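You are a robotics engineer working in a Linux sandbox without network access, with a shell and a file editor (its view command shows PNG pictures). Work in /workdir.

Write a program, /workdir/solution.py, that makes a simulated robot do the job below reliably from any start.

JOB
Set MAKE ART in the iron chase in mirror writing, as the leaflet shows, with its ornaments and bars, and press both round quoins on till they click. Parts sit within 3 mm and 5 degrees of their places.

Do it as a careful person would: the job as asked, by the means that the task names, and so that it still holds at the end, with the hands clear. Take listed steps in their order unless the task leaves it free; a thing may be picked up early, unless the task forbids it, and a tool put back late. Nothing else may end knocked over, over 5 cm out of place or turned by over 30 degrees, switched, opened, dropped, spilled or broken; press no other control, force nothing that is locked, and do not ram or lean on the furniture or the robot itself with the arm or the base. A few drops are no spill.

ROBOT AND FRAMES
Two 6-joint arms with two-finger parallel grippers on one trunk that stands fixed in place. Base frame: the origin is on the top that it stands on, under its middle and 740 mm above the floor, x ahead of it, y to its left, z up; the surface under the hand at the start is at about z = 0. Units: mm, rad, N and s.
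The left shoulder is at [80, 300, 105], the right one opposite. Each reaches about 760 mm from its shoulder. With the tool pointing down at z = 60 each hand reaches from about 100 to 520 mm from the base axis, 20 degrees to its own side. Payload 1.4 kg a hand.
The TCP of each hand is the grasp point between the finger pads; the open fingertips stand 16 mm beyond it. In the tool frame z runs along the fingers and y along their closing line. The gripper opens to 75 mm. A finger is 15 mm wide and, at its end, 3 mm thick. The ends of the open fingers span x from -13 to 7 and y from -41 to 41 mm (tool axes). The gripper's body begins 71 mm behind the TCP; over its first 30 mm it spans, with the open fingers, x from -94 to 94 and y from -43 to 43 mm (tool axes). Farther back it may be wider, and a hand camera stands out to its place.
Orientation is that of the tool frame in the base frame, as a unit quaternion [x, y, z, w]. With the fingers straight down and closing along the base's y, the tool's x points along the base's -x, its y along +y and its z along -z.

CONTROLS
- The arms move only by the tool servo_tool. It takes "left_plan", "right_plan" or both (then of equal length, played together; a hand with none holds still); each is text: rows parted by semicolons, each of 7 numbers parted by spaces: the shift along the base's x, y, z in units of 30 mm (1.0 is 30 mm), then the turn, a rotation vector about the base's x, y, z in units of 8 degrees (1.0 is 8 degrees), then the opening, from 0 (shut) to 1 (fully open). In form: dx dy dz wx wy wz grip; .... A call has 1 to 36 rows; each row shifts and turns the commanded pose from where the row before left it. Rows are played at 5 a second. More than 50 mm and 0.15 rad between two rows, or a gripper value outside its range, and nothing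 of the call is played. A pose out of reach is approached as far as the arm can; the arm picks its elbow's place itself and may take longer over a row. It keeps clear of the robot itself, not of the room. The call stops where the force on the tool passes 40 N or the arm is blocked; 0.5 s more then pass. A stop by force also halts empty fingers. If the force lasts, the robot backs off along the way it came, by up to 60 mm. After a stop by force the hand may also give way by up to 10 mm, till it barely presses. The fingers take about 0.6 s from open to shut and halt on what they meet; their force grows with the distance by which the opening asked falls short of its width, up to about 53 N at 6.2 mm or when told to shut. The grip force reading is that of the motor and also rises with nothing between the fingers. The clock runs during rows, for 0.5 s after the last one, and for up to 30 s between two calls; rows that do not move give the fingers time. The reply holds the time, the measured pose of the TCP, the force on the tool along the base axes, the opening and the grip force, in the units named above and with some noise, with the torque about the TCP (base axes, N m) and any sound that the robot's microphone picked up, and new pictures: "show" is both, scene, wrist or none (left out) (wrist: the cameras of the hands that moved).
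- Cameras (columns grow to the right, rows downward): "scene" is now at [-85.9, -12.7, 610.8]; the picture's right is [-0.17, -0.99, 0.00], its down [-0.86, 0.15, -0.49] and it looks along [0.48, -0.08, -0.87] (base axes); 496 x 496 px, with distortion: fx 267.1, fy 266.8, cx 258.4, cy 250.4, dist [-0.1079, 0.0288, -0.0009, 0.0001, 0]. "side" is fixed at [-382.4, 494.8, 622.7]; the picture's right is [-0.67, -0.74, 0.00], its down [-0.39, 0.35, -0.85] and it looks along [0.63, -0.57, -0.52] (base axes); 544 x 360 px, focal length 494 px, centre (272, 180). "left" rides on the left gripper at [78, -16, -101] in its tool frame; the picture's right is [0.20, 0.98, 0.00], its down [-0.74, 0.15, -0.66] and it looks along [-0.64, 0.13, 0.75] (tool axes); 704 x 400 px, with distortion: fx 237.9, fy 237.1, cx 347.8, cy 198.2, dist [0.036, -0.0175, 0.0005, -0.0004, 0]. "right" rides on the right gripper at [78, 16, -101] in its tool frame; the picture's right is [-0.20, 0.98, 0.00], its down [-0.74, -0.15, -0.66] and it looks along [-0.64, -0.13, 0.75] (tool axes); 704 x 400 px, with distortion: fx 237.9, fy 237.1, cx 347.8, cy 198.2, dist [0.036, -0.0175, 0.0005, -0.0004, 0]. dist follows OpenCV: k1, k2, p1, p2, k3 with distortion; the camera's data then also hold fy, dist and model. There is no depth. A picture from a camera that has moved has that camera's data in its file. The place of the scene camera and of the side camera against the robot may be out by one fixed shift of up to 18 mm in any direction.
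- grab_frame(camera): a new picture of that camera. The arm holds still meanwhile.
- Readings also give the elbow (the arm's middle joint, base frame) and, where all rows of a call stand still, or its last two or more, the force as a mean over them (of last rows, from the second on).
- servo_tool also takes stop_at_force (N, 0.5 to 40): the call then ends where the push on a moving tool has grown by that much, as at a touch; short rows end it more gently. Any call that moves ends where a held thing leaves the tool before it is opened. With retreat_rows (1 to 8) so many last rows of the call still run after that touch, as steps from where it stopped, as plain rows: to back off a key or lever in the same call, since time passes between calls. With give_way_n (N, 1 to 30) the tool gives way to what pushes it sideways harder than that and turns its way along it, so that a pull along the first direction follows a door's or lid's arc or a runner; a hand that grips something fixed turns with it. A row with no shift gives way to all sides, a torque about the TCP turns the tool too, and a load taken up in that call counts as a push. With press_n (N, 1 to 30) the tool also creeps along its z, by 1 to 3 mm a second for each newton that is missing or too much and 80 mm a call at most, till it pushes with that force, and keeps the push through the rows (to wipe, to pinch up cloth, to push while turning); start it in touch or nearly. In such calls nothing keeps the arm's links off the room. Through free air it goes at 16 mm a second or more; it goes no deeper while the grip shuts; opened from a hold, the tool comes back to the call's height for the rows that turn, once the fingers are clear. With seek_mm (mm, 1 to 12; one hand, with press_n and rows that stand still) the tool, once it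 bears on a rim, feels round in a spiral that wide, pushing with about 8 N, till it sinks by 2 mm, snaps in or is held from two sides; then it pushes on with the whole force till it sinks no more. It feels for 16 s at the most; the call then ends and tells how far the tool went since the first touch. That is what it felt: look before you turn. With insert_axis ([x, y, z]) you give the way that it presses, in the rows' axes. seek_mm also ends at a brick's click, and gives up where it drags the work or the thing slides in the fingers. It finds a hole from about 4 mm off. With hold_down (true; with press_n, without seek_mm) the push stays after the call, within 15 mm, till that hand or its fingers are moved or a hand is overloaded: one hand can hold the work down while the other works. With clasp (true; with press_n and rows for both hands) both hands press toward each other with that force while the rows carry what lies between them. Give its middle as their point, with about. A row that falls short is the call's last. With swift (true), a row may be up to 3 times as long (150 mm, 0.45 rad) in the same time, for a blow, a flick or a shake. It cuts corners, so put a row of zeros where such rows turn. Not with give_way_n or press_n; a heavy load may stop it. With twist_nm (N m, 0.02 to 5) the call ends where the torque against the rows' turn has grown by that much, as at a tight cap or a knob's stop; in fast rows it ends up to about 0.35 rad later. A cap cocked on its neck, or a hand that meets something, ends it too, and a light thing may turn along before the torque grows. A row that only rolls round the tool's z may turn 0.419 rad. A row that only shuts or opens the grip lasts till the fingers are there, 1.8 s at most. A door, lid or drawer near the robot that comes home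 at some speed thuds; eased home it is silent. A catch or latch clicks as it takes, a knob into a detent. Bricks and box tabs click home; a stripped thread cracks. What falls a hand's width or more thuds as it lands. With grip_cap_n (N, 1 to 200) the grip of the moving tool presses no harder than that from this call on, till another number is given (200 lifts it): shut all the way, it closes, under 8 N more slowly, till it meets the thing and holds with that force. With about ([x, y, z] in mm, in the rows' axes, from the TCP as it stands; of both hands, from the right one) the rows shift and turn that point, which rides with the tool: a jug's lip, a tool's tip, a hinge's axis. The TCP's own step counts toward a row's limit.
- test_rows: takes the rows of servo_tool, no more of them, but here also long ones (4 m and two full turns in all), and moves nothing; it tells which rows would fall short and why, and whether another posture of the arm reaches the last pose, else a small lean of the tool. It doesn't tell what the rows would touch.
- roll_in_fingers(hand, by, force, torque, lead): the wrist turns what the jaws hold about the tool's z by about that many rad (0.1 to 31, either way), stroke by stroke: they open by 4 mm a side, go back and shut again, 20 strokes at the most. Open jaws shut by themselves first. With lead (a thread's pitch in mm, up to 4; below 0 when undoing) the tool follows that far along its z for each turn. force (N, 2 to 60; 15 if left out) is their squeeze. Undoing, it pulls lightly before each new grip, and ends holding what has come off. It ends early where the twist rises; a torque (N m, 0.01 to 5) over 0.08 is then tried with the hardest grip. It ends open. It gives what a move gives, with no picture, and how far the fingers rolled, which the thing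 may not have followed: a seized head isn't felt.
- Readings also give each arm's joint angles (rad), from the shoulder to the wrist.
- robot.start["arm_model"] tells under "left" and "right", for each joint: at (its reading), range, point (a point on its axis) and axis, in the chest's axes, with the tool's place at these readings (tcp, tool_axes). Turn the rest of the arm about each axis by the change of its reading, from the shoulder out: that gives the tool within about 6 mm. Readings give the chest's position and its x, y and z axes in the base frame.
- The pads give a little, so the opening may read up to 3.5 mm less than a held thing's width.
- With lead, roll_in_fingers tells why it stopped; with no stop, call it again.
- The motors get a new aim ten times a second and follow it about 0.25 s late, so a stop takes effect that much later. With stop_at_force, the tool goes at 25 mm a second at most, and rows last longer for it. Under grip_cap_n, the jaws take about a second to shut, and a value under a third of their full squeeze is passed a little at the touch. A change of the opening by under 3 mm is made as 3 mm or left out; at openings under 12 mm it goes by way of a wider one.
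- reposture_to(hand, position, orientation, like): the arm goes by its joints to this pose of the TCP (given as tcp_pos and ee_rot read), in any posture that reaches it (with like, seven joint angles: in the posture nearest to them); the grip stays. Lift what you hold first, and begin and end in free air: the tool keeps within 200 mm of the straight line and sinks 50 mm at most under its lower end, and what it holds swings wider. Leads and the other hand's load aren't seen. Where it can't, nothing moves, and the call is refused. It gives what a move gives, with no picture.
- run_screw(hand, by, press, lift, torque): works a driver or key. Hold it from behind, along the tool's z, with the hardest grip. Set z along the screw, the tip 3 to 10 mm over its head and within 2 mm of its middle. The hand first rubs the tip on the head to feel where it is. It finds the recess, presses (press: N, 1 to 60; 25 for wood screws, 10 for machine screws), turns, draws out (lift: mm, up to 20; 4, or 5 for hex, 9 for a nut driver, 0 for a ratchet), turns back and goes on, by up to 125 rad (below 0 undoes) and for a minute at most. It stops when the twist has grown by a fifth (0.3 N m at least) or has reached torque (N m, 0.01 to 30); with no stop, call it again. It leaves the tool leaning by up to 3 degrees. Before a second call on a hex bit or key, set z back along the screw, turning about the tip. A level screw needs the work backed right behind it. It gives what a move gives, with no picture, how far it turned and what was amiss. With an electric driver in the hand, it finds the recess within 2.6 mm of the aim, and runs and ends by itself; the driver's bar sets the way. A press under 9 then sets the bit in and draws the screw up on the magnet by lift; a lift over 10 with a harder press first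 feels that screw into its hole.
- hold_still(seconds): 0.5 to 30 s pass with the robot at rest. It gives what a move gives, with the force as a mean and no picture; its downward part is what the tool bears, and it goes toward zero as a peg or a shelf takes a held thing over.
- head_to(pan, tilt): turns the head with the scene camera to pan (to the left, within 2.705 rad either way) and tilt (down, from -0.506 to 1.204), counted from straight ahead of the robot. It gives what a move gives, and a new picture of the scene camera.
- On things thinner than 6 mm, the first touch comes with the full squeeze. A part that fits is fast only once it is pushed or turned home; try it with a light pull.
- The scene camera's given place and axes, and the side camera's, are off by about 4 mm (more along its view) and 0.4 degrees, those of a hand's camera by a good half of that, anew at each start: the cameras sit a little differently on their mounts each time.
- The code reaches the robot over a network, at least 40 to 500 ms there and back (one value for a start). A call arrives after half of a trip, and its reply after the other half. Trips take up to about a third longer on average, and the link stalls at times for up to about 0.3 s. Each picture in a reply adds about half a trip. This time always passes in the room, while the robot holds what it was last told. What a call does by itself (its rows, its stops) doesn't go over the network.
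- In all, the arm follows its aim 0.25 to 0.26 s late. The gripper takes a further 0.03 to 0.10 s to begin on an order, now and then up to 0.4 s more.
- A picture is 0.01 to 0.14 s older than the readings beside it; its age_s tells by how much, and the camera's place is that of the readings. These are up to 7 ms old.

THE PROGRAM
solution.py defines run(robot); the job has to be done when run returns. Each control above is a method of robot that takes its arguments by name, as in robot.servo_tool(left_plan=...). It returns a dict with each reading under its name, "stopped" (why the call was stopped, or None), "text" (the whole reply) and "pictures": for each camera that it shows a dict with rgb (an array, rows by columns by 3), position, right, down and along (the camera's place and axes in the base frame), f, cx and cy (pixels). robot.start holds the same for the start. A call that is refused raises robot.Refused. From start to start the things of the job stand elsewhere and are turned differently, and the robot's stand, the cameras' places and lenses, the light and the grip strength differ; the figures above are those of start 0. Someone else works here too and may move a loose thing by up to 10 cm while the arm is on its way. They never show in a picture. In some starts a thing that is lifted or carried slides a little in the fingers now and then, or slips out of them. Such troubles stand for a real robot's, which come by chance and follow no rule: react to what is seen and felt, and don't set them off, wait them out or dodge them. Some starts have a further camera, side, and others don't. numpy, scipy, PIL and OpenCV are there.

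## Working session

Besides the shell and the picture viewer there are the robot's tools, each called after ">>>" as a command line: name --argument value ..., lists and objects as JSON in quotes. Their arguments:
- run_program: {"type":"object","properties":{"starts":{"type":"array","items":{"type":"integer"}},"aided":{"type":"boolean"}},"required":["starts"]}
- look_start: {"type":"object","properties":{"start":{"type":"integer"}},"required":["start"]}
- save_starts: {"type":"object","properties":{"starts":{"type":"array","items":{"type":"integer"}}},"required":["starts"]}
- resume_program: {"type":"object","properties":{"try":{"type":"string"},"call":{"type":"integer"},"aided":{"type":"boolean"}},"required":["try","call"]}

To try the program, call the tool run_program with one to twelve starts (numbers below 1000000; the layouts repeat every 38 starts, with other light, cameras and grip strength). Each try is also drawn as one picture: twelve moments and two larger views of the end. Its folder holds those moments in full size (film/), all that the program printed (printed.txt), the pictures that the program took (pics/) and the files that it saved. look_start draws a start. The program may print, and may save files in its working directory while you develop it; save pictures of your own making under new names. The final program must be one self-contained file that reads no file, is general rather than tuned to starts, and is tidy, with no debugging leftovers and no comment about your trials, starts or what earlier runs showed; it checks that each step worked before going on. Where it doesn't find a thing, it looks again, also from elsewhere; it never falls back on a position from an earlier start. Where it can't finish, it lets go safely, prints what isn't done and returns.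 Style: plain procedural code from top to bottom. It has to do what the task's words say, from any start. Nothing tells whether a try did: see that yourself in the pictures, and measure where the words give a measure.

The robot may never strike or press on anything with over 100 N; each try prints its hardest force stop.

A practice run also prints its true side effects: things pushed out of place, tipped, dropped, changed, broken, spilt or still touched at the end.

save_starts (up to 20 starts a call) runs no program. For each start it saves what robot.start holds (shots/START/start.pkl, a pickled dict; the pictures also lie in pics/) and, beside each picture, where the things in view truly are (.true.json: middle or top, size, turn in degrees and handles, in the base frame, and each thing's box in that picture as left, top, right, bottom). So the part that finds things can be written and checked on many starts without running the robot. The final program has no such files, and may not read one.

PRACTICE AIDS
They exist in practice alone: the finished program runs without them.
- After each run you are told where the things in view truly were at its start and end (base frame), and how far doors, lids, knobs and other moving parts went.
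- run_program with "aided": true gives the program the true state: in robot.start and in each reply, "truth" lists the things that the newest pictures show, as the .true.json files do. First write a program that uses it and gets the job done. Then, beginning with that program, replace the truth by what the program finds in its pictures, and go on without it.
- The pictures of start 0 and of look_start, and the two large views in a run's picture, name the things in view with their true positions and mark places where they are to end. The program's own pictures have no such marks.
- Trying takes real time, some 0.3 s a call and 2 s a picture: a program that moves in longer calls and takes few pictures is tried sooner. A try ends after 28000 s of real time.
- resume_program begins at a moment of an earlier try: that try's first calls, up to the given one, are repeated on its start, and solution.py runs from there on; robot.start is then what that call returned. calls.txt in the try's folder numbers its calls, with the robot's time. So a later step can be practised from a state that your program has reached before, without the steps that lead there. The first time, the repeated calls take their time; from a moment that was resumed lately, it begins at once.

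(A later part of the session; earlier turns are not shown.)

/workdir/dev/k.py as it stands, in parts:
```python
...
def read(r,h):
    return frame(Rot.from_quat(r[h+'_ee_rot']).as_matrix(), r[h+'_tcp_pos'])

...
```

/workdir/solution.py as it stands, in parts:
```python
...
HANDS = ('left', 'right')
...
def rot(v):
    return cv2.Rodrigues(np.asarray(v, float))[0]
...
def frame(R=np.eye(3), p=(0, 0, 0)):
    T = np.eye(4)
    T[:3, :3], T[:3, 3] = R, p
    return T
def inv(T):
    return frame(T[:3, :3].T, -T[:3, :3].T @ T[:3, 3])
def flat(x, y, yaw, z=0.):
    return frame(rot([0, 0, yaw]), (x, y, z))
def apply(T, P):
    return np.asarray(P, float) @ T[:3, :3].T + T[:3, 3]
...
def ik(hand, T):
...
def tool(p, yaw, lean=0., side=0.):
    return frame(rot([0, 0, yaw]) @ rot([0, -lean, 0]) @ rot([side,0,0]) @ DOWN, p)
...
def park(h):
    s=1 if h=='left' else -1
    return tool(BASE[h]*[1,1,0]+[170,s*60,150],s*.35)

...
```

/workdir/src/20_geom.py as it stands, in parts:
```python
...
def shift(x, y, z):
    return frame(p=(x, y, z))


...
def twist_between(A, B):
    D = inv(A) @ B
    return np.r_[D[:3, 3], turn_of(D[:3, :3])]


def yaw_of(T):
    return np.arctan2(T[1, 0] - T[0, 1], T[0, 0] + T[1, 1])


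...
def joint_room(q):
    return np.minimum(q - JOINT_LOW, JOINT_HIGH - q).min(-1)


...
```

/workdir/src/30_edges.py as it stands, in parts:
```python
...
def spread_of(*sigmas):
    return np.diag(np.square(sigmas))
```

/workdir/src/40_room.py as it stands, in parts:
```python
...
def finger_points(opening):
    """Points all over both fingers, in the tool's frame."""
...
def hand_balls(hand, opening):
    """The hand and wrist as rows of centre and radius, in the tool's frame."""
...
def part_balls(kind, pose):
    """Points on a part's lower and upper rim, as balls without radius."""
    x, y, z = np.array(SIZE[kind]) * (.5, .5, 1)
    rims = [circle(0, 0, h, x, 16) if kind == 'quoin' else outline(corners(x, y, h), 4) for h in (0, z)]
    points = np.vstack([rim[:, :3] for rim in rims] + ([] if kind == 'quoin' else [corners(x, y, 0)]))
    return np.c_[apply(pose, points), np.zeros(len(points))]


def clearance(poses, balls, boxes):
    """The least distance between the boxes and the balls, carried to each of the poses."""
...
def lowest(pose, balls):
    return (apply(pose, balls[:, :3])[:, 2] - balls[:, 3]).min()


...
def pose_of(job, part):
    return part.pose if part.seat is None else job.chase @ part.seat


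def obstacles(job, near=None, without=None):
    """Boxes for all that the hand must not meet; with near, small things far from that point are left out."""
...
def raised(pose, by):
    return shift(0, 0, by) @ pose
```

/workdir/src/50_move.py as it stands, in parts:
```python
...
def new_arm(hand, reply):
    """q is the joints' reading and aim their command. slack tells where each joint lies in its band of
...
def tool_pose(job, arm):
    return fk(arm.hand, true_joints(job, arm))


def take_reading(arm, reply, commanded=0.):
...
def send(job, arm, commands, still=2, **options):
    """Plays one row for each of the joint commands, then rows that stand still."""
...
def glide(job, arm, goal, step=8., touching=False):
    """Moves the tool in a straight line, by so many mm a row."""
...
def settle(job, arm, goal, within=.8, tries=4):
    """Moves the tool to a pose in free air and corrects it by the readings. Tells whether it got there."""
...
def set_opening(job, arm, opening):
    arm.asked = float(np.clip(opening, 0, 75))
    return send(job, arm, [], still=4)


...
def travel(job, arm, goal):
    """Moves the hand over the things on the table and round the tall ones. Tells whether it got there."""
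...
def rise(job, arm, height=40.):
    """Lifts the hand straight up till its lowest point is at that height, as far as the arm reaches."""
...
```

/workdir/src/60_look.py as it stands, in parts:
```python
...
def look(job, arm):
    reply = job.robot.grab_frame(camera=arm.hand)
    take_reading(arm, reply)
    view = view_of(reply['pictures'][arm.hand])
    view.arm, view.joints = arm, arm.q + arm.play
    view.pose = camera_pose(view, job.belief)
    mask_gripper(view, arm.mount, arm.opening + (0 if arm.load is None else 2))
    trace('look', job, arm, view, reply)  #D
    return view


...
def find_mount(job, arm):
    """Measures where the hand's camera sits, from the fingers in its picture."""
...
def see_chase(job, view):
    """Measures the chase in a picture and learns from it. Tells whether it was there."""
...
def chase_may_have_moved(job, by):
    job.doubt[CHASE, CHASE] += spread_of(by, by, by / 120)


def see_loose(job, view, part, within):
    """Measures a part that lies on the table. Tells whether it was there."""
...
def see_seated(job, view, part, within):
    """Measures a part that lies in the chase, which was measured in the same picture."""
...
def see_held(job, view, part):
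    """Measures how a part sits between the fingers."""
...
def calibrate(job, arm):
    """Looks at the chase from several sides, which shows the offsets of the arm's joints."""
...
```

```bash
cd /workdir && cat > src/80_plan.py <<'E'
# ---------------------------------------------------------------- choosing grips

HOVER = 34.                    # how far over a grip or a place the hand stops to look
TIP_HEIGHT = {'long bar': 3.5, 'side bar': 3.5, 'quoin': 8.}   # of the fingertips over a part's underside; blocks: 7
SHUT = hand_balls('left', 0)[:len(finger_points(0))]


def grips_for(kind):
    """Ways to hold a part, cheapest first. pose is the tool's pose in the part's frame."""
    if kind == 'quoin':
        holds = [(yaw, 0.) for yaw in np.arange(16) * np.pi / 8]
    elif kind in GLYPHS:
        holds = [(yaw, 0.) for yaw in np.arange(4) * np.pi / 2]
    else:
        holds = [(yaw, along) for yaw in (0, np.pi) for along in (0, -22, 22, -34, 34, -46, 46)]
    grips = []
    for yaw, along in holds:
        for lean in np.radians((0, 8, 16, 24, 32, 40, -10, -20)):
            pose = tool((along, 0, 0), yaw, lean) @ shift(1.5, 0, -8)
            grips.append(Record(pose=raised(pose, TIP_HEIGHT.get(kind, 7.) - lowest(pose, SHUT)), lean=lean,
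                                width=SIZE[kind][int(abs(np.cos(yaw)) > .5)],
                                cost=(lean / .25) ** 2 * (1 if lean > 0 else 2) + (along / 35) ** 2))
    return sorted(grips, key=lambda grip: grip.cost)


def turns_of(kind):
    """The turns about the upright that leave a part as it was."""
    count = 16 if kind == 'quoin' else 2 if kind in HALF_TURN_ALIKE else 1
    return [flat(0, 0, 2 * np.pi * k / count) for k in range(count)]


def strain(job, arm, poses):
    """A cost for working at each pose: nothing with room in all joints, and infinite out of reach."""
    poses = np.array(poses)
    room = np.minimum(*[joint_room(ik(arm.hand, shift(0, 0, up) @ poses) - job.belief[arm.slots]) for up in (0, HOVER)])
    return np.where(room > .05, 3 * np.maximum(0, 1 - room / .3) ** 2, np.inf)


def room_on_way_down(pose, balls, boxes):
    return clearance([raised(pose, up) for up in (0, 6, 14, HOVER)], balls, boxes)


def opening_to_pick(job, arm, part, grip):
    """The widest useful opening with which the hand gets down to a part, or None."""
    pose = pose_of(job, part) @ grip.pose
    boxes = obstacles(job, pose[:3, 3], part)
    for extra, need in ((20, 6), (14, 4), (9, 2), (6, 1)):
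        balls = hand_balls(arm.hand, grip.width + extra)
        if lowest(pose, balls[balls[:, 3] > 0]) > 6 and room_on_way_down(pose, balls, boxes) > need:
            return grip.width + extra
    return None


def drop_for(job, arm, part, in_hand, width, seat):
    """Where to set a part down, short of its seat, so that it and the fingers have room. Gives seat and room."""
    goal = job.chase @ seat @ inv(in_hand)
    boxes = obstacles(job, goal[:3, 3], part)
    hand = hand_balls(arm.hand, width)
    if part.kind == 'quoin':
        return seat, room_on_way_down(goal, hand, boxes)
    balls = np.vstack([hand, part_balls(part.kind, in_hand)])
    balls = balls[(apply(goal, balls[:, :3])[:, 2] < 32) | (balls[:, 3] > 0)]
    boxes = [b for b in boxes if clearance([goal], balls, [b]) < 25]
    best = None
    for dx, dy in sorted(((x, y) for x in np.arange(3, 16) for y in np.arange(3, 16)), key=sum):
        drop = shift(-dx, -dy, 0) @ seat
        room = clearance([raised(job.chase @ drop @ inv(in_hand), up) for up in (0, 9)], balls, boxes)
        if best is None or room > best[1] + .1:
            best = drop, room
        if room > 2.8:
            break
    return best


def plan_direct(job, part, seat, hand_in_use, dearest=np.inf):
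    """The cheapest way to take a part to its seat with one grip, or None."""
    options, grips, turns = [], grips_for(part.kind), turns_of(part.kind)
    for arm in job.arms.values():
        picks = strain(job, arm, [pose_of(job, part) @ grip.pose for grip in grips])
        for turn in turns:
            places = strain(job, arm, [job.chase @ seat @ turn @ grip.pose for grip in grips])
            options += [(grip.cost + pick + place + .3 * (arm.hand != hand_in_use), arm, grip, turn)
                        for grip, pick, place in zip(grips, picks, places) if pick + place < np.inf]
    openings, drops = {}, {}
    for cost, arm, grip, turn in sorted(options, key=lambda option: option[0]):
        if cost > dearest:
            break
        if (arm.hand, id(grip)) not in openings:
            openings[arm.hand, id(grip)] = opening_to_pick(job, arm, part, grip)
        if openings[arm.hand, id(grip)] is None:
            continue
        key = arm.hand, (turn @ grip.pose).round(2).tobytes()
        if key not in drops:
            drops[key] = drop_for(job, arm, part, inv(grip.pose), grip.width, seat @ turn)[1]
        if drops[key] > 1.5:
            return Record(arm=arm, grip=grip, opening=openings[arm.hand, id(grip)], seat=seat @ turn, spot=None,
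                          cost=cost)
    return None


def plan_push(job, part, axis, travel_by, hand_in_use):
    """A pose of the shut fingers behind a part in the chase, for pushing it along the chase's x (0) or y (1)."""
    way = np.eye(3)[axis]
    size = np.array(SIZE[part.kind], float)
    own = int(abs(part.seat[axis, 1]) > .7)
    inward = np.sign(part.seat[axis, own]) * np.eye(3)[own]
    top, options = FLOOR + size[2], []
    for yaw, cost in ((90, 0), (-90, 0), (180, .5), (120, 1), (-120, 1), (150, 1.5), (-150, 1.5), (65, 2), (-65, 2)):
        for lean in (0, .15, .3, .45, -.2):
            for side in (0, .15, -.15, .3, -.3):
                pose = tool((0, 0, 0), axis * np.pi / 2 + np.radians(yaw), lean, side)
                pose = raised(pose, top - 10 - lowest(pose, SHUT))
                points = apply(pose, SHUT[:, :3])
                front = (points @ way)[points[:, 2] < top + .5].max()
                tip = points[points[:, 2] < top - 7]
                if front - (tip @ way).max() > 3.5:
                    continue
                touch = tip.mean(0) * (1 - way) * (1, 1, 0) + front * way
                for along in (0, 17, -17, 27, -27) if size[1 - own] > 50 else (0,):
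                    face = apply(part.seat, np.eye(3)[1 - own] * along - inward * size[own] / 2) * (1, 1, 0)
                    options.append((cost + (lean / .25) ** 2 + (side / .15) ** 2 + abs(along) / 30,
                                    shift(*(face - touch)) @ pose))
    ranked = []
    for arm in job.arms.values():
        costs = sum(strain(job, arm, [job.chase @ shift(*(way * by)) @ pose for _, pose in options])
                    for by in (-5, travel_by + 6))
        ranked += [(cost + more / 2 + 1.5 * (arm.hand != hand_in_use), arm, pose)
                   for (cost, pose), more in zip(options, costs) if more < np.inf]
    boxes = obstacles(job, pose_of(job, part)[:3, 3], part)
    for _, arm, pose in sorted(ranked, key=lambda option: option[0]):
        balls = hand_balls(arm.hand, 0)
        if room_on_way_down(job.chase @ shift(*(way * -5)) @ pose, balls, boxes) > 2.5 and \
                clearance([job.chase @ shift(*(way * travel_by)) @ pose], balls, boxes) > 1:
            return arm, pose
    return None, None


E
cat > src/85_work.py <<'E'
# ---------------------------------------------------------------- picking, placing and pushing

def seat_of(place):
    return flat(*place[1:], FLOOR)


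def pick(job, part, plan):
    """Grips a part and lifts it. Tells whether the hand holds it."""
    arm, grip = plan.arm, plan.grip
    set_opening(job, arm, plan.opening)
    if not travel(job, arm, raised(pose_of(job, part) @ grip.pose, HOVER)):
        return False
    before = part.pose
    if not see_loose(job, look(job, arm), part, 2.):
        return False
    if part.kind == 'quoin':
        part.pose = part.pose @ flat(0, 0, yaw_of(inv(part.pose) @ before))
    goal = part.pose @ grip.pose
    settle(job, arm, raised(goal, 20), 1.5)
    if not settle(job, arm, goal, 1.):
        rise(job, arm)
        return False
    part.in_hand = inv(tool_pose(job, arm)) @ part.pose
    part.in_hand[1, 3] = inv(grip.pose)[1, 3]
    set_opening(job, arm, 0)
    if abs(arm.opening + 2 - grip.width) > 3.5:
        set_opening(job, arm, plan.opening)
        rise(job, arm)
        return False
    arm.load, part.held, part.seat = part, True, None
    glide(job, arm, raised(goal, HOVER + 6))
    return see_held(job, look(job, arm), part)


def place(job, arm, part, seat):
    width = arm.opening + 2
    drop, _ = drop_for(job, arm, part, part.in_hand, width, seat)
    travel(job, arm, raised(job.chase @ drop @ inv(part.in_hand), HOVER))
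    for height in (26, 1):
        view = look(job, arm)
        see_chase(job, view)
        see_held(job, view, part)
        goal = job.chase @ drop @ inv(part.in_hand)
        settle(job, arm, raised(goal, height))
    view = look(job, arm)  #D
    see_chase(job, view)  #D
    see_held(job, view, part)  #D
    trace('say', job, 'low', twist_between(job.chase @ drop, tool_pose(job, arm) @ part.in_hand))  #D
    glide(job, arm, raised(goal, -1), touching=True)
    set_opening(job, arm, width + 4)
    arm.load, part.held, part.seat = None, False, drop
    rise(job, arm, 36)


def measure_seated(job, arm, part, within):
    set_opening(job, arm, 75)
    view = look(job, arm)
    return see_chase(job, view) and see_seated(job, view, part, within)


def push(job, arm, part, seat, axis):
    gap = seat[axis, 3] - part.seat[axis, 3]
    arm, pose = plan_push(job, part, axis, gap, arm.hand)
    use(job, arm.hand)
    way = np.eye(3)[axis]
    arm.asked = 0.
    travel(job, arm, raised(job.chase @ shift(*(way * -5)) @ pose, 22))
    see_chase(job, look(job, arm))
    start = job.chase @ shift(*(way * -5)) @ pose
    settle(job, arm, raised(start, 14), 1.2)
    settle(job, arm, start, 1.2)
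    glide(job, arm, job.chase @ shift(*(way * (gap + 6))) @ pose, 4, touching=True)
    trace('say', job, 'pushed', axis, gap, twist_between(job.chase @ shift(*(way * gap)) @ pose, tool_pose(job, arm)), (inv(job.chase) @ tool_pose(job, arm))[axis, 3] - pose[axis, 3])  #D
    glide(job, arm, job.chase @ shift(*(way * (gap - 6))) @ pose)
    rise(job, arm, 36)
    part.seat = shift(*(way * gap)) @ part.seat
    chase_may_have_moved(job, 1.)
    return arm


def tighten(job, arm, part, seat):
    for _ in range(5):
        ok = measure_seated(job, arm, part, 2.)
        gaps = seat[:2, 3] - part.seat[:2, 3]
        trace('say', job, 'gaps', part.kind, ok, gaps, np.degrees(yaw_of(inv(seat) @ part.seat)))  #D
        if gaps.max() < .8:
            break
        arm = push(job, arm, part, seat, int(gaps.argmax()))
    return arm


E
cat > dev/hooks.py <<'E'

import pickle, time
np.set_printoptions(suppress=True, linewidth=220, precision=2)
DEV = Record(log=open('trace.txt', 'w'), calls=0, pics=0, views=[], last=None, truth=None, t0=time.time(), t=0)
def say(*a):
    print('[%d %.0fs]' % (DEV.calls, DEV.t), *[round(x, 2) if isinstance(x, float) else x for x in a], file=DEV.log); DEV.log.flush()
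class Spy:
    def __init__(self, robot): self.r = robot; self.start = robot.start; self.Refused = robot.Refused
    def __getattr__(self, name):
        def call(**k):
            reply = getattr(self.r, name)(**k); DEV.calls += 1; DEV.t = reply.get('t', DEV.t); DEV.last = reply
            if reply.get('truth'): DEV.truth = reply['truth']
            extra = [l for l in reply['text'].split('\n') if not l.startswith(('t:', 'left_', 'right_', 'chest', 'head pan', 'left joints allow', 'right joints allow'))]
            if extra or reply.get('stopped'): say('TEXT', name, reply.get('stopped'), extra)
            return reply
        return call
def trace(what, job, *a):
    if what == 'send':
        arm, r = a; h = arm.hand
        say('  send', h, tool_pose(job, arm)[:3, 3], 'lag', (1e3 * (arm.aim - arm.q)).round(0), 'F', r.get(h + '_mean force'), 'open', r[h + '_opening'], r[h + '_grip_force'])
    elif what == 'settle': say(' settle', a[1], a[2])
    elif what == 'travel': say(' travel', a[0].hand, a[1], a[2], len(a[3]))
    elif what == 'look':
        a[1].call = DEV.calls; say(' look', a[0].hand if a[0] else 'scene')
    elif what == 'fit':
        view, kind, fit, doubt = a
        say(' fit', kind, 'share', fit.share, fit.count, 'd', fit.twist * [1, 1, 1, 1e3, 1e3, 1e3], 'sd', np.sqrt(np.diag(fit.doubt)) * [1, 1, 1, 1e3, 1e3, 1e3], 'at', fit.pose[:3, 3], np.degrees(yaw_of(fit.pose)))
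        DEV.views.append(dict(call=view.call, kind=kind, K=view.K, dist=view.dist, cam=view.pose, pose=fit.pose, share=fit.share, hand=view.arm.hand if view.arm else 'scene'))
    elif what == 'state':
        pickle.dump({k: v for k, v in vars(job).items() if k != 'robot'}, open('state_%04d.pkl' % DEV.calls, 'wb')); say('STATE', *a)
        pickle.dump(DEV.views, open('views.pkl', 'wb'))
    else: say(*a)
NAMES = {'letter %s block' % k.lower(): k for k in 'MAKERT'}
NAMES.update({'diamond ornament block': 'diamond', 'tree ornament block': 'tree', 'long spacing bar': 'long bar', 'side bar': 'side bar', 'round quoin': 'quoin'})
def true_pose(t): return flat(t['centre'][0], t['centre'][1], np.radians(t['yaw']))
E
cat > dev/e1.py <<'E'

def start_job(robot):
    job = Record(robot=robot, arms={h: new_arm(h, robot.start) for h in HANDS}, belief=np.zeros(21), doubt=np.diag(FIRST_DOUBT ** 2), parts=[], furniture=[])
    def truth(T):
        for t in T:
            P = true_pose(t)
            if t['name'] == 'iron chase': job.chase = P; job.belief[CHASE] = P[0, 3], P[1, 3], yaw_of(P)
            elif t['name'] in NAMES and not any(np.linalg.norm(p.pose[:2, 3] - P[:2, 3]) < 5 for p in job.parts):
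                job.parts.append(Record(kind=NAMES[t['name']], pose=P, seat=None, held=False, place=None))
            elif 'leaflet' in t['name']:
                job.furniture = [box(P @ frame(rot([np.radians(63), 0, 0]), (0, -96.5, 0)), (-220, -10, -100), (220, 300, 8))]
    truth(robot.start['truth'])
    job.doubt[CHASE, CHASE] = spread_of(2, 2, .01)
    for arm in job.arms.values(): find_mount(job, arm)
    for arm in job.arms.values(): park(job, arm)
    r = robot.grab_frame(camera='scene'); truth(r['truth'])
    say([t['name'] for t in r['truth']])
    for h in HANDS:
        calibrate(job, use(job, h)); say('belief', job.belief[:12] * 1e3, job.belief[CHASE])
    return job
def run(robot):
    robot = Spy(robot)
    job = start_job(robot); hand = 'right'
    for pl in PLACES[:12]:
        trace('state', job, pl)
        seat = seat_of(pl)
        plans = [(p, plan_direct(job, p, seat, hand)) for p in job.parts if p.kind == pl[0] and p.seat is None]
        plans = [x for x in plans if x[1]]
        if not plans: say('NO PLAN', pl); continue
        part, plan = min(plans, key=lambda x: x[1].cost)
        arm = use(job, plan.arm.hand); say('PLAN', pl, arm.hand, plan.grip.lean, plan.grip.width, plan.opening, plan.cost)
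        rise(job, arm)
        if not pick(job, part, plan): say('PICK FAILED'); break
        place(job, arm, part, plan.seat)
        hand = tighten(job, arm, part, plan.seat).hand
    trace('state', job, 'end')
    print('done', DEV.calls, time.time() - DEV.t0)
E
cat > build.sh <<'E'
#!/bin/bash
# usage: build.sh dev/main.py  (dev build)  |  build.sh final
cd /workdir
if [ "$1" = final ]; then cat src/*.py | grep -v '#D$' > solution.py; else cat src/*.py dev/hooks.py "$@" > solution.py; fi
python3 -m py_compile solution.py
E
chmod +x build.sh; ./build.sh dev/e1.py; python3 - <<'E'
import pickle,numpy as np
a=pickle.load(open('/workdir/allt.pkl','rb'))
for s in range(38):
    ch=[t for t in a[s] if t['name']=='iron chase'][0];lf=[t for t in a[s] if 'leaf' in t['name']]
    P=[t for t in a[s] if t['name'] not in('iron chase','ink tin') and 'leaf' not in t['name']]
    far=max(min(np.hypot(t['centre'][0]-60,t['centre'][1]-y) for y in(300,-300)) for t in P)
    print(s,ch['centre'][:2],ch['yaw'],len(P),round(far),[(t['name'],t['centre'],t['size'],t['yaw']) for t in lf])
E
```

```text
0 [298.0, -64.0] -91.0 14 492 []
1 [323.0, 288.0] 89.0 14 518 []
2 [349.0, -40.0] -90.0 14 500 []
3 [313.0, 120.0] -6.0 14 502 [('leaflet', [647.0, 65.0, 133.0], [420.0, 193.0, 265.0], -91.0)]
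4 [364.0, 12.0] 146.0 14 596 [('leaflet', [484.0, -220.0, 133.0], [420.0, 193.0, 265.0], -134.0)]
5 [303.0, 223.0] -94.0 14 459 []
6 [357.0, -173.0] -92.0 14 519 [('leaflet', [642.0, -189.0, 133.0], [420.0, 193.0, 265.0], -94.0)]
7 [361.0, -129.0] -97.0 14 539 [('leaflet', [634.0, -194.0, 133.0], [420.0, 193.0, 265.0], -88.0)]
8 [349.0, -140.0] -90.0 14 449 []
9 [349.0, -40.0] -90.0 14 484 []
10 [403.0, -132.0] -81.0 14 441 [('leaflet', [625.0, -177.0, 133.0], [420.0, 193.0, 265.0], -91.0)]
11 [320.0, 36.0] -135.0 14 609 [('leaflet', [525.0, -140.0, 133.0], [420.0, 193.0, 265.0], -129.0)]
12 [338.0, -131.0] -94.0 14 580 [('leaflet', [644.0, -271.0, 133.0], [420.0, 193.0, 265.0], -96.0)]
13 [184.0, -72.0] -164.0 14 494 []
14 [313.0, -203.0] 10.0 14 507 [('leaflet', [654.0, -170.0, 133.0], [420.0, 193.0, 265.0], -93.0)]
15 [423.0, -299.0] -86.0 14 539 []
16 [356.0, -5.0] 5.0 14 465 []
17 [365.0, -277.0] 100.0 14 524 []
18 [349.0, -40.0] -90.0 14 503 []
19 [352.0, -188.0] -54.0 14 581 []
20 [220.0, -63.0] -133.0 14 607 [('leaflet', [432.0, -239.0, 133.0], [420.0, 193.0, 265.0], -138.0)]
21 [274.0, 246.0] -91.0 14 450 []
22 [310.0, -39.0] -100.0 14 554 []
23 [329.0, -153.0] -87.0 14 504 [('leaflet', [641.0, -242.0, 133.0], [420.0, 193.0, 265.0], -94.0)]
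24 [295.0, -111.0] -99.0 14 461 []
25 [299.0, 10.0] -90.0 14 481 []
26 [349.0, -40.0] -90.0 14 449 []
27 [267.0, -120.0] -3.0 14 482 []
28 [346.0, 14.0] -175.0 14 506 []
29 [305.0, -94.0] -90.0 14 389 []
30 [367.0, 66.0] -91.0 14 517 []
31 [377.0, -141.0] 88.0 14 476 []
32 [338.0, 57.0] -132.0 14 605 [('leaflet', [511.0, -175.0, 133.0], [420.0, 193.0, 265.0], -131.0)]
33 [349.0, -140.0] -90.0 14 462 [('leaflet', [642.0, -195.0, 133.0], [420.0, 193.0, 265.0], -93.0)]
34 [357.0, 154.0] -88.0 14 500 [('leaflet', [657.0, 109.0, 133.0], [420.0, 193.0, 265.0], -89.0)]
35 [347.0, -2.0] -87.0 14 496 []
36 [376.0, -269.0] -7.0 14 484 []
37 [349.0, 60.0] -90.0 14 486 [('leaflet', [645.0, 90.0, 133.0], [420.0, 193.0, 265.0], -95.0)]
```

>>> run_program --starts '[29]' --aided true

```text
start 29: the program crashed; ended at 19 s after 9 calls; force stops 0; side effects: none; picture: runs/008_start29/film.png
truly, at the start (base frame, mm): iron chase middle [305.0, -94.0, 8.0], turned -90.0 degrees; letter m block middle [79.0, -126.0, 12.0], turned -57.0 degrees; letter a block middle [372.0, 67.0, 12.0], turned 160.0 degrees; letter k block middle [129.0, -42.0, 12.0], turned -70.0 degrees; letter e block middle [153.0, 311.0, 12.0], turned -16.0 degrees; diamond ornament block middle [257.0, 78.0, 12.0], turned 173.0 degrees; letter a block middle [368.0, 184.0, 12.0], turned -75.0 degrees; letter r block middle [133.0, 168.0, 12.0], turned -86.0 degrees; letter t block middle [318.0, 325.0, 12.0], turned 75.0 degrees; tree ornament block middle [294.0, 221.0, 12.0], turned -31.0 degrees; long spacing bar middle [405.0, -225.0, 7.0], turned 5.0 degrees; long spacing bar middle [173.0, -339.0, 7.0], turned -76.0 degrees; side bar middle [362.0, -291.0, 7.0], turned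 -152.0 degrees; round quoin middle [163.0, -176.0, 10.0], turned -60.0 degrees; round quoin middle [310.0, -449.0, 10.0], turned 150.0 degrees; ink tin middle [634.0, 370.0, 28.0], turned 0.0 degrees
truly, at the end (base frame, mm): iron chase middle [305.0, -94.0, 8.0], turned -90.0 degrees; letter m block middle [79.0, -126.0, 12.0], turned -57.0 degrees; letter a block middle [372.0, 67.0, 12.0], turned 160.0 degrees; letter k block middle [129.0, -42.0, 12.0], turned -70.0 degrees; letter e block middle [153.0, 311.0, 12.0], turned -16.0 degrees; diamond ornament block middle [257.0, 78.0, 12.0], turned 173.0 degrees; letter a block middle [368.0, 184.0, 12.0], turned -75.0 degrees; letter r block middle [133.0, 168.0, 12.0], turned -86.0 degrees; letter t block middle [318.0, 325.0, 12.0], turned 75.0 degrees; tree ornament block middle [294.0, 221.0, 12.0], turned -31.0 degrees; long spacing bar middle [405.0, -225.0, 7.0], turned 5.0 degrees; long spacing bar middle [173.0, -339.0, 7.0], turned -76.0 degrees; side bar middle [362.0, -291.0, 7.0], turned -152.0 degrees; round quoin middle [163.0, -176.0, 10.0], turned -60.0 degrees; round quoin middle [310.0, -449.0, 10.0], turned 150.0 degrees; leaflet middle [596.0, -101.0, 133.0], turned -91.0 degrees
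Traceback (most recent call last):
  File "solution.py", line 1116, in run
    job = start_job(robot); hand = 'right'
  File "solution.py", line 1112, in start_job
    calibrate(job, use(job, h)); say('belief', job.belief[:12] * 1e3, job.belief[CHASE])
    ~~~~~~~~~^^^^^^^^^^^^^^^^^^
  File "solution.py", line 823, in calibrate
    view = look_at(job, arm, job.chase[:3, 3] + (x, y, 0), height=height, turn=turn, ahead=30)
  File "solution.py", line 815, in look_at
    return look(job, arm) if pose is not None and travel(job, arm, pose) else None
           ~~~~^^^^^^^^^^
  File "solution.py", line 683, in look
    take_reading(arm, reply)
    ~~~~~~~~~~~~^^^^^^^^^^^^
  File "solution.py", line 504, in take_reading
    q = read_joints(arm.hand, reply)
  File "solution.py", line 483, in read_joints
    return ik(hand, frame(Rotation.from_quat(reply[hand + '_ee_rot']).as_matrix(), reply[hand + '_tcp_pos']))
                                             ~~~~~^^^^^^^^^^^^^^^^^^
KeyError: 'left_ee_rot'
```

```bash
cd /workdir && python3 - <<'E'
import re
p='src/60_look.py';s=open(p).read()
s=s.replace("""    reply = job.robot.grab_frame(camera=arm.hand)
    take_reading(arm, reply)
""","""    reply = send(job, arm, [], still=1, show='wrist')
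""")
open(p,'w').write(s)
E
./build.sh dev/e1.py; wc -l src/*.py
```

```text
   67 src/10_head.py
  124 src/20_geom.py
  205 src/30_edges.py
   83 src/40_room.py
  186 src/50_move.py
  164 src/60_look.py
  137 src/80_plan.py
   91 src/85_work.py
 1057 total
```

>>> run_program --starts '[29]' --aided true

```text
start 29: the program ran to its end; ended at 373 s after 202 calls; force stops 4, the hardest at 44 N; side effects: sort k1 is still touched; picture: runs/009_start29/film.png
truly, at the start (base frame, mm): iron chase middle [305.0, -94.0, 8.0], turned -90.0 degrees; letter m block middle [79.0, -126.0, 12.0], turned -57.0 degrees; letter a block middle [372.0, 67.0, 12.0], turned 160.0 degrees; letter k block middle [129.0, -42.0, 12.0], turned -70.0 degrees; letter e block middle [153.0, 311.0, 12.0], turned -16.0 degrees; diamond ornament block middle [257.0, 78.0, 12.0], turned 173.0 degrees; letter a block middle [368.0, 184.0, 12.0], turned -75.0 degrees; letter r block middle [133.0, 168.0, 12.0], turned -86.0 degrees; letter t block middle [318.0, 325.0, 12.0], turned 75.0 degrees; tree ornament block middle [294.0, 221.0, 12.0], turned -31.0 degrees; long spacing bar middle [405.0, -225.0, 7.0], turned 5.0 degrees; long spacing bar middle [173.0, -339.0, 7.0], turned -76.0 degrees; side bar middle [362.0, -291.0, 7.0], turned -152.0 degrees; round quoin middle [163.0, -176.0, 10.0], turned -60.0 degrees; round quoin middle [310.0, -449.0, 10.0], turned 150.0 degrees; ink tin middle [634.0, 370.0, 28.0], turned 0.0 degrees
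truly, at the end (base frame, mm): iron chase middle [306.0, -94.0, 8.0], turned -90.0 degrees; letter m block middle [315.0, -158.0, 17.0], turned 11.0 degrees; letter a block middle [349.0, -160.0, 22.0], turned -123.0 degrees; letter k block middle [403.0, -225.0, 26.0], turned -173.0 degrees; letter e block middle [153.0, 311.0, 12.0], turned -16.0 degrees; diamond ornament block middle [257.0, 78.0, 12.0], turned 173.0 degrees; letter a block middle [368.0, 184.0, 12.0], turned -75.0 degrees; letter r block middle [133.0, 168.0, 12.0], turned -86.0 degrees; letter t block middle [318.0, 325.0, 12.0], turned 75.0 degrees; tree ornament block middle [294.0, 221.0, 12.0], turned -31.0 degrees; long spacing bar middle [405.0, -225.0, 7.0], turned 5.0 degrees; long spacing bar middle [173.0, -339.0, 7.0], turned -76.0 degrees; side bar middle [362.0, -291.0, 7.0], turned -152.0 degrees; round quoin middle [163.0, -176.0, 10.0], turned -60.0 degrees; round quoin middle [310.0, -449.0, 10.0], turned 150.0 degrees; leaflet middle [596.0, -101.0, 133.0], turned -91.0 degrees
done 202 256.2251491546631
```

```bash
cd /workdir && head -150 runs/009_start29/trace.txt | cut -c1-230
```

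```text
[1 1s]   send left [397.6  295.56 112.73] lag [ 1. -0.  0.  0.  0. -1.] F [-0.19, -0.01, -0.2] open 74.9 0.1
[2 1s] TEXT grab_frame None ['taken']
[3 3s]   send right [ 397.4  -294.77  119.13] lag [-1. -0.  0.  0. -0.  1.] F [0.05, 0.12, 0.12] open 74.9 0.2
[4 3s] TEXT grab_frame None ['taken']
[4 3s]  travel left 84.68 8.0 0
[5 7s]   send left [193.73 391.84 148.59] lag [  7. -16.   7.  15.   1.   4.] F [2.31, 0.94, 1.58] open 74.9 0.0
[5 7s]  travel right 84.68 8.0 0
[6 11s]   send right [ 191.84 -392.55  152.49] lag [ 5. -7. 17.  3. -4. -4.] F [2.74, -0.44, 2.13] open 74.9 0.0
[7 11s] TEXT grab_frame None ['taken']
[7 11s] ['iron chase', 'letter m block', 'letter a block', 'letter k block', 'letter e block', 'diamond ornament block', 'letter a block', 'letter r block', 'letter t block', 'tree ornament block', 'long spacing bar', 'long spacin
[7 11s]  travel left 87.23 8.0 0
[8 18s]   send left [ 319.72 -119.16  152.41] lag [-2.  1.  7.  2.  0. -0.] F [-3.46, 5.69, -3.17] open 74.9 0.1
[9 19s]   send left [ 319.72 -119.16  152.41] lag [-2.  1.  7.  2.  0. -0.] F [-1.76, 2.96, -1.21] open 74.9 0.1
[9 19s]  look left
[9 19s]  fit chase share 0.78 240 d [ 12.45  -3.75   3.01  -3.44 -36.04   5.1 ] sd [0.46 0.44 0.5  7.55 7.76 5.45] at [ 301.25 -106.45    3.01] -89.71
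[9 19s]  travel left 65.08 8.0 0
[10 23s]   send left [313.19 -86.4   88.12] lag [ 2.  5.  7.  3.  7. 12.] F [1.3, -2.7, 1.98] open 74.9 0.0
[11 24s]   send left [313.19 -86.4   87.94] lag [ 2.  6.  6.  4.  7. 12.] F [0.65, -1.03, 1.31] open 74.9 0.0
[11 24s]  look left
[11 24s]  fit chase share 0.78 296 d [ 0.07 -2.19 -0.31 -4.48 -6.13  0.53] sd [0.14 0.14 0.13 2.41 3.02 1.8 ] at [302.4  -93.58  -0.31] -89.93
[11 24s]  travel left 57.12 8.0 0
[12 30s]   send left [ 297.87 -102.09   86.57] lag [ -5.   5. -17.  -1.  -7.  -4.] F [-0.88, 1.95, -0.97] open 74.9 0.0
[13 31s]   send left [ 297.87 -102.09   86.74] lag [ -5.   5. -16.  -1.  -7.  -4.] F [-0.8, 2.07, -1.0] open 74.9 0.0
[13 31s]  look left
[13 31s]  fit chase share 0.76 295 d [-0.99  0.66 -0.73  3.72  1.85 -2.92] sd [0.35 0.1  0.18 3.3  2.7  1.62] at [303.96 -92.21  -0.73] -89.51
[13 31s]  travel left 38.74 8.0 0
[14 34s]   send left [ 257.35 -122.54   67.  ] lag [ -4. -17.  10.  -9.   7.  10.] F [1.65, -2.03, 0.09] open 74.9 0.0
[15 35s]   send left [ 257.06 -122.64   66.8 ] lag [ -3. -16.   9.  -8.   7.  10.] F [1.88, -2.88, 0.54] open 74.9 0.0
[15 35s]  look left
[15 35s]  fit chase share 0.86 347 d [-0.34 -0.78  0.13  1.08 -2.02  0.68] sd [0.1  0.11 0.15 2.13 2.13 1.6 ] at [302.74 -92.51   0.13] -89.54
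[15 35s]  travel left 42.4 8.0 0
[16 38s]   send left [330.78 -46.36 119.1 ] lag [  2. -23.   2.   3.  10.  12.] F [0.1, -0.82, -1.39] open 74.9 0.1
[17 39s]   send left [330.78 -46.36 119.26] lag [  2. -23.   2.   2.  10.  12.] F [0.13, -0.34, -0.88] open 74.9 0.1
[17 39s]  look left
[17 39s]  fit chase share 0.81 301 d [-0.98 -0.88 -0.72 -1.05  1.72  1.17] sd [0.12 0.25 0.24 2.97 3.06 2.04] at [302.49 -91.54  -0.72] -89.55
[17 39s] belief [  4.27  12.03 -14.4   33.31  21.2   -6.36   0.     0.     0.     0.     0.     0.  ] [303.35 -92.98  -1.56]
[17 39s]  travel left 82.97 8.0 0
[18 46s]   send left [189.28 388.73 148.6 ] lag [ 6.  1. -4. 12. -7. -2.] F [2.17, 0.4, 0.74] open 74.9 0.0
[18 46s]  travel right 89.66 8.0 0
[19 51s]   send right [321.94 -72.83 146.69] lag [  7.  12. -11. -10.  -5.   1.] F [-2.43, -3.01, -1.66] open 74.9 0.1
[20 51s]   send right [321.93 -72.58 146.05] lag [  7.  15. -13.  -7.  -6.   0.] F [-2.26, -2.37, -1.46] open 74.9 0.0
[20 51s]  look right
[20 51s]  fit chase share 0.71 260 d [  2.76   5.47  -2.39  13.62 -11.36 -16.74] sd [0.28 0.21 0.23 6.5  6.27 3.22] at [308.84 -95.69  -2.39] -90.39
[20 51s]  travel right 63.51 8.0 0
[21 55s]   send right [299.79 -58.02  86.08] lag [ 5.  5. 11. -8. -8.  7.] F [1.9, 1.11, 2.11] open 74.9 0.0
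[22 56s]   send right [299.79 -58.01  85.98] lag [ 5.  5. 11. -7. -8.  7.] F [0.6, -0.01, 1.5] open 74.9 0.0
[22 56s]  look right
[22 56s]  fit chase share 0.71 233 d [-1.01  1.32  1.08  6.03 -1.99 -0.09] sd [0.3  0.11 0.16 4.97 3.82 1.84] at [304.56 -92.     1.08] -89.45
[22 56s]  travel right 60.27 8.0 0
[23 62s]   send right [ 329.22 -104.41   89.07] lag [-5. -8. -1.  7. -5. -9.] F [0.58, 1.55, -0.2] open 74.9 0.0
[24 63s]   send right [ 329.32 -104.41   89.18] lag [-5. -8. -1.  7. -5. -9.] F [1.96, 1.15, 0.18] open 74.9 0.1
[24 63s]  look right
[24 63s]  fit chase share 0.75 301 d [-0.51 -1.75 -0.69 -2.63 -0.97  2.57] sd [0.17 0.13 0.16 3.8  3.77 1.63] at [301.56 -92.18  -0.69] -89.34
[24 63s]  travel right 39.24 8.0 0
[25 67s]   send right [263.8  -69.4   70.41] lag [ 6. -8.  1. -4. -4.  8.] F [2.81, 3.06, 0.62] open 74.9 0.1
[26 68s]   send right [263.8  -69.4   70.41] lag [ 6. -8.  1. -4. -4.  8.] F [2.37, 2.54, 0.96] open 74.9 0.1
[26 68s]  look right
[26 68s]  fit chase share 0.82 380 d [-0.09 -0.05 -0.22 -2.68  0.91 -0.68] sd [0.11 0.1  0.16 2.01 2.41 1.17] at [303.28 -91.89  -0.22] -89.63
[26 68s]  travel right 49.39 8.0 0
[27 71s]   send right [305.41 -22.29 121.72] lag [  5.  21. -20.  13.   8.  10.] F [-4.06, -5.89, -2.94] open 74.9 0.0
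[28 72s]   send right [305.41 -22.19 121.72] lag [  5.  20. -19.  13.   8.  11.] F [-2.37, -3.75, -1.77] open 74.9 0.1
[28 72s]  look right
[28 72s]  fit chase share 0.78 253 d [ 0.44 -0.33  1.14  1.1   0.59  0.17] sd [0.18 0.15 0.28 3.95 3.9  1.96] at [302.96 -92.41   1.14] -89.6
[28 72s] belief [ 5.79  9.06 -9.29 32.17 21.17 -9.24 -1.42 -2.65 -4.62  9.02 25.03 11.05] [303.68 -91.77  -1.56]
[28 72s] STATE ('M', 68.5, 48.8, 0)
[28 72s] PLAN ('M', 68.5, 48.8, 0) right 0.0 40 60 0.0
[29 74s]   send right [305.75 -21.43 121.19] lag [ 5. 11. -7.  2.  4.  4.] F [-3.22, -4.37, -2.28] open 60.1 0.2
[29 74s]  travel right 21.05 8.0 0
[30 77s]   send right [  77.02 -125.88   56.53] lag [ 1. -5.  5. -3. -8. -2.] F [1.75, 2.01, 1.24] open 60.1 0.0
[31 78s]   send right [  76.92 -125.98   56.43] lag [ 1. -5.  4. -3. -8. -4.] F [1.66, 1.43, 1.12] open 60.1 0.0
[31 78s]  look right
[31 78s]  fit M share 0.76 156 d [-2.83  0.48  0.75 -0.11 -1.24 -8.44] sd [0.17 0.3  0.54 6.32 6.16 7.34] at [  77.86 -123.36    0.75] -57.48
[32 80s]   send right [  76.7  -125.31   43.49] lag [ 4. 13.  4. -6. -7. -7.] F [0.95, -0.04, 1.81] open 60.1 0.1
[32 80s]  settle 1.25 1.5
[33 82s]   send right [  76.44 -125.04   23.25] lag [ 6. 10.  3. -8. -7. -8.] F [0.09, 0.44, 1.94] open 60.1 0.1
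[34 83s]   send right [  76.47 -124.7    23.88] lag [ 5. -9.  4. -9. -4. -2.] F [1.31, 1.17, -0.62] open 60.1 0.1
[34 83s]  settle 0.6 1.0
[35 85s]   send right [  76.67 -123.93   25.26] lag [ 3.  2.  2. -8. -1.  2.] F [0.9, 0.19, 0.11] open 39.0 53.5
[36 87s]   send right [  76.67 -123.3    62.26] lag [ -4.  -9. -10.   7.   5.  10.] F [-0.94, 0.27, -2.79] open 39.0 53.6
[37 88s]   send right [  76.77 -123.17   62.33] lag [ -4.  -9. -10.   7.   5.  10.] F [-1.0, 0.09, -2.15] open 39.0 53.8
[37 88s]  look right
[37 88s]  fit M share 0.95 147 d [  0.18  -1.13  -0.27 -34.87   2.85  -0.42] sd [0.17 0.32 0.4  9.54 7.33 5.75] at [  77.49 -123.05   38.93] -57.17
[37 88s]  travel right 20.27 8.0 0
[38 92s]   send right [ 348.85 -151.4    59.78] lag [-9.  2. -4.  6. -4.  9.] F [-4.71, -1.52, -1.43] open 39.0 54.0
[39 93s]   send right [ 348.85 -151.4    59.78] lag [-9.  2. -4.  6. -4.  9.] F [-3.61, -1.3, -1.38] open 39.0 54.2
[39 93s]  look right
[39 93s]  fit chase share 0.8 210 d [-0.07 -1.12  0.05 -2.3   0.92  0.34] sd [0.14 0.21 0.2  3.34 3.1  1.95] at [302.57 -91.71   0.05] -89.53
[39 93s]  fit M share 0.88 137 d [  0.03  -0.35   0.21 -11.26   0.05  -0.32] sd [0.18 0.32 0.39 8.74 7.17 5.87] at [ 350.38 -151.4    36.62] -89.3
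[40 95s]   send right [ 347.79 -152.74   52.56] lag [ -4. -22.  18. -14.  -6.  -3.] F [4.22, 2.48, 0.34] open 39.0 54.3
[40 95s]  settle 0.8 0.8
[41 96s]   send right [ 347.69 -152.84   52.56] lag [ -4. -22.  17. -13.  -6.  -3.] F [2.74, 1.77, 0.26] open 39.0 53.9
[41 96s]  look right
[41 96s]  fit chase share 0.83 217 d [-0.53 -0.29 -0.34 -2.38  0.09 -1.73] sd [0.14 0.22 0.2  3.36 3.05 2.05] at [303.37 -90.85  -0.34] -89.71
[41 96s]  fit M share 0.86 134 d [ 0.04 -0.02  0.01 -0.61 -0.58  0.36] sd [ 0.17  0.33  0.39 10.44  7.19  5.92] at [ 349.23 -153.08   29.47] -89.82
[42 98s]   send right [ 348.54 -152.25   29.96] lag [  5.   8.  18. -18.  -7.   1.] F [3.24, 0.91, 4.76] open 39.0 53.9
[43 99s]   send right [ 348.44 -152.15   29.86] lag [  6.  18.  18. -21.  -7.  -0.] F [1.61, 0.38, 5.45] open 39.0 54.3
[44 101s]   send right [ 348.34 -152.05   29.66] lag [  8.  27.  17. -24.  -7.   0.] F [-0.44, -1.95, 6.75] open 39.0 53.7
[45 102s]   send right [ 348.24 -151.95   29.54] lag [  9.  37.  17. -24.  -7.   1.] F [-0.37, -1.43, 8.54] open 39.0 54.2
[45 102s]  settle 2.83 0.8
[46 103s]   send right [ 348.24 -151.85   29.56] lag [  8.  36.  17. -21.  -7.   1.] F [-0.04, -1.5, 8.24] open 39.0 53.4
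[46 103s]  look right
[46 103s]  fit chase share 0.84 220 d [-0.75  0.05 -0.43 -1.14  0.95 -1.54] sd [0.13 0.22 0.14 2.57 2.29 1.81] at [303.9  -90.38  -0.43] -89.7
[46 103s]  fit M share 0.74 116 d [-0.03 -0.01  0.22 38.93 -1.9   4.4 ] sd [ 0.18  0.43  0.48 10.67  7.53  6.03] at [ 350.01 -152.12    6.7 ] -89.52
[46 103s] low [ 0.47 -0.23  4.19  0.04  0.    0.  ]
[47 105s]   send right [ 348.24 -151.46   29.2 ] lag [  8.  47.  22. -30.  -7.   0.] F [-0.2, -1.81, 11.29] open 39.0 53.7
[48 106s]   send right [ 348.48 -149.25   23.41] lag [  4.  25.  27. -24. -10.   1.] F [0.52, -1.49, 9.18] open 45.0 0.1
[49 108s]   send right [ 340.79 -152.98   37.75] lag [  5. -14. -13.   7.  -9.   1.] F [0.6, 0.0, -2.55] open 45.0 0.0
[50 110s]   send right [ 341.56 -152.37   39.85] lag [  5.  -6. -13.  10. -11.  -2.] F [0.73, 0.12, -1.38] open 74.9 0.1
[51 111s]   send right [ 341.56 -152.37   39.95] lag [  5.  -6. -13.   9. -11.  -2.] F [0.44, -0.4, -1.33] open 74.9 0.0
[51 111s]  look right
[51 111s]  fit chase share 0.82 243 d [-0.1  -0.64 -0.15 -3.55 -0.68  0.42] sd [0.11 0.21 0.14 2.46 2.09 1.55] at [303.42 -90.88  -0.15] -89.56
[51 111s]  fit M share 0.63 130 d [  0.21   1.63   0.06   0.07  -0.08 -12.81] sd [0.12 0.24 0.24 2.99 2.96 7.15] at [ 351.44 -152.12    2.81] -90.32
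[51 111s] gaps M True [6.79 1.37] -0.73
[51 111s]  travel right 10.5 8.0 1
[52 114s]   send right [ 354.91 -127.46   50.91] lag [ 11.  17. -20.  14.   8. -10.] F [-4.31, -2.93, -1.51] open 38.7 51.9
[53 115s]   send right [ 354.88 -127.17   50.8 ] lag [ 12.  18. -21.  15.   6. -11.] F [-2.96, -2.1, -1.15] open 38.7 52.7
[53 115s]  look right
[53 115s]  fit chase share 0.79 226 d [-0.83 -0.9   0.71 -1.7   1.89  1.17] sd [0.17 0.19 0.16 2.99 2.97 1.82] at [303.18 -90.     0.71] -89.54
[54 116s]   send right [ 354.65 -125.82   48.83] lag [ 17.  19.  11. -20.  22. -13.] F [0.31, -2.23, 3.39] open 38.7 52.1
[55 118s]   send right [ 354.63 -124.83   48.23] lag [ 17.  20.  25. -39.  33. -11.] F [2.43, -2.33, 6.62] open 38.7 52.2
[56 119s]   send right [ 353.7  -124.69   46.56] lag [ 15.  33.  22. -24.  36.  -8.] F [4.1, -1.5, 9.42] open 38.7 52.2
[57 121s]   send right [ 353.75 -124.31   46.92] lag [ 13.  55.  13. -33.  35.   0.] F [-3.49, -6.38, 9.74] open 38.7 52.0
[57 121s]  settle 3.78 1.2
[58 123s]   send right [ 350.29 -123.88   42.13] lag [ 11.  51.  53. -83.  29.  -1.] F [3.04, -2.44, 20.52] open 39.0 52.6
[59 124s]   send right [ 349.31 -122.66   41.12] lag [  3.  52.  46. -65.  14.  -5.] F [2.02, -3.04, 25.76] open 39.0 52.3
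[60 126s]   send right [ 348.52 -122.91   37.08] lag [  5.  61.  43. -62.  -7. -23.] F [-1.54, -4.99, 30.89] open 39.0 53.0
[61 128s]   send right [ 347.49 -123.53   35.73] lag [ 16.  41.  37. -60. -27. -26.] F [0.46, -5.63, 35.02] open 39.0 52.9
[61 128s]  settle 8.17 1.2
[62 130s]   send right [ 348.47 -126.68   33.71] lag [-14.  28.  21. -12. -57.   5.] F [-1.21, -0.01, 34.22] open 39.3 54.1
[62 130s] pushed 0 6.79 [ 4.76  6.82 -3.24 -0.04  0.   -0.01] -0.03
[63 131s]   send right [ 350.73 -125.74   34.7 ] lag [ -5.  52.  15. -19. -88. -10.] F [-5.5, -5.48, 34.62] open 39.0 53.6
[64 133s]   send right [ 351.14 -125.43   38.06] lag [ -4.   9. -32.  44. -20. -11.] F [-6.1, -4.12, 24.27] open 39.0 53.3
[65 134s] TEXT servo_tool stopped in row 1 (right hand): the force on the tool passed its limit at 40 N (the readings are from after the stop); the commanded pose is now the measured one ['stops so far: 1, the hardest at 40 N', 's
[65 134s]   send right [ 357.39 -119.15   25.52] lag [-10. -16. -43.  84. -26.  -8.] F [-2.65, -1.63, 26.82] open 63.2 0.0
[66 135s] TEXT servo_tool None ['stops so far: 1, the hardest at 40 N']
[66 135s]   send right [ 358.97 -115.07   25.66] lag [  1.   2.   0.  13. -17.   3.] F [1.17, 2.37, 1.82] open 74.6 0.0
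[66 135s]  look right
[66 135s]  fit chase share 0.81 213 d [ 1.47  1.16 -0.51 -0.81 -1.43 -6.39] sd [0.19 0.22 0.1  2.4  2.77 2.04] at [305.49 -92.04  -0.51] -89.96
[66 135s]  fit M share 0.19 33 d [ -1.    -2.86  -0.03   0.14  -0.05 -14.96] sd [ 0.2   0.47  0.24  2.99  2.98 14.85] at [ 349.9  -159.52    2.59] -91.57
[66 135s] gaps M False [0.   1.37] -0.73
[66 135s]  travel right -11.09 -11.93 0
[67 140s] TEXT servo_tool None ['stops so far: 1, the hardest at 40 N']
[67 140s]   send right [ 325.28 -167.17   45.9 ] lag [ 22.  -9.  -7.  36. -10.  -6.] F [3.43, 2.12, 0.18] open 39.5 53.8
[68 140s] TEXT servo_tool None ['stops so far: 1, the hardest at 40 N']
[68 140s]   send right [ 325.18 -167.17   45.9 ] lag [ 13.  -8.  -7.  21. -10.  -6.] F [3.04, 1.38, -0.01] open 39.5 53.8
[68 140s]  look right
[68 140s]  fit chase share 0.79 194 d [-0.19  0.08 -0.35  1.85  0.31  3.04] sd [0.17 0.19 0.32 3.61 3.11 1.76] at [305.07 -91.52  -0.35] -89.76
[69 142s] TEXT servo_tool None ['stops so far: 1, the hardest at 40 N']
[69 142s]   send right [ 320.68 -160.54   44.38] lag [ 14.   2. -18.  10.   8. -20.] F [2.89, 0.7, 0.33] open 39.5 53.9
[70 144s] TEXT servo_tool None ['stops so far: 1, the hardest at 40 N']
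```

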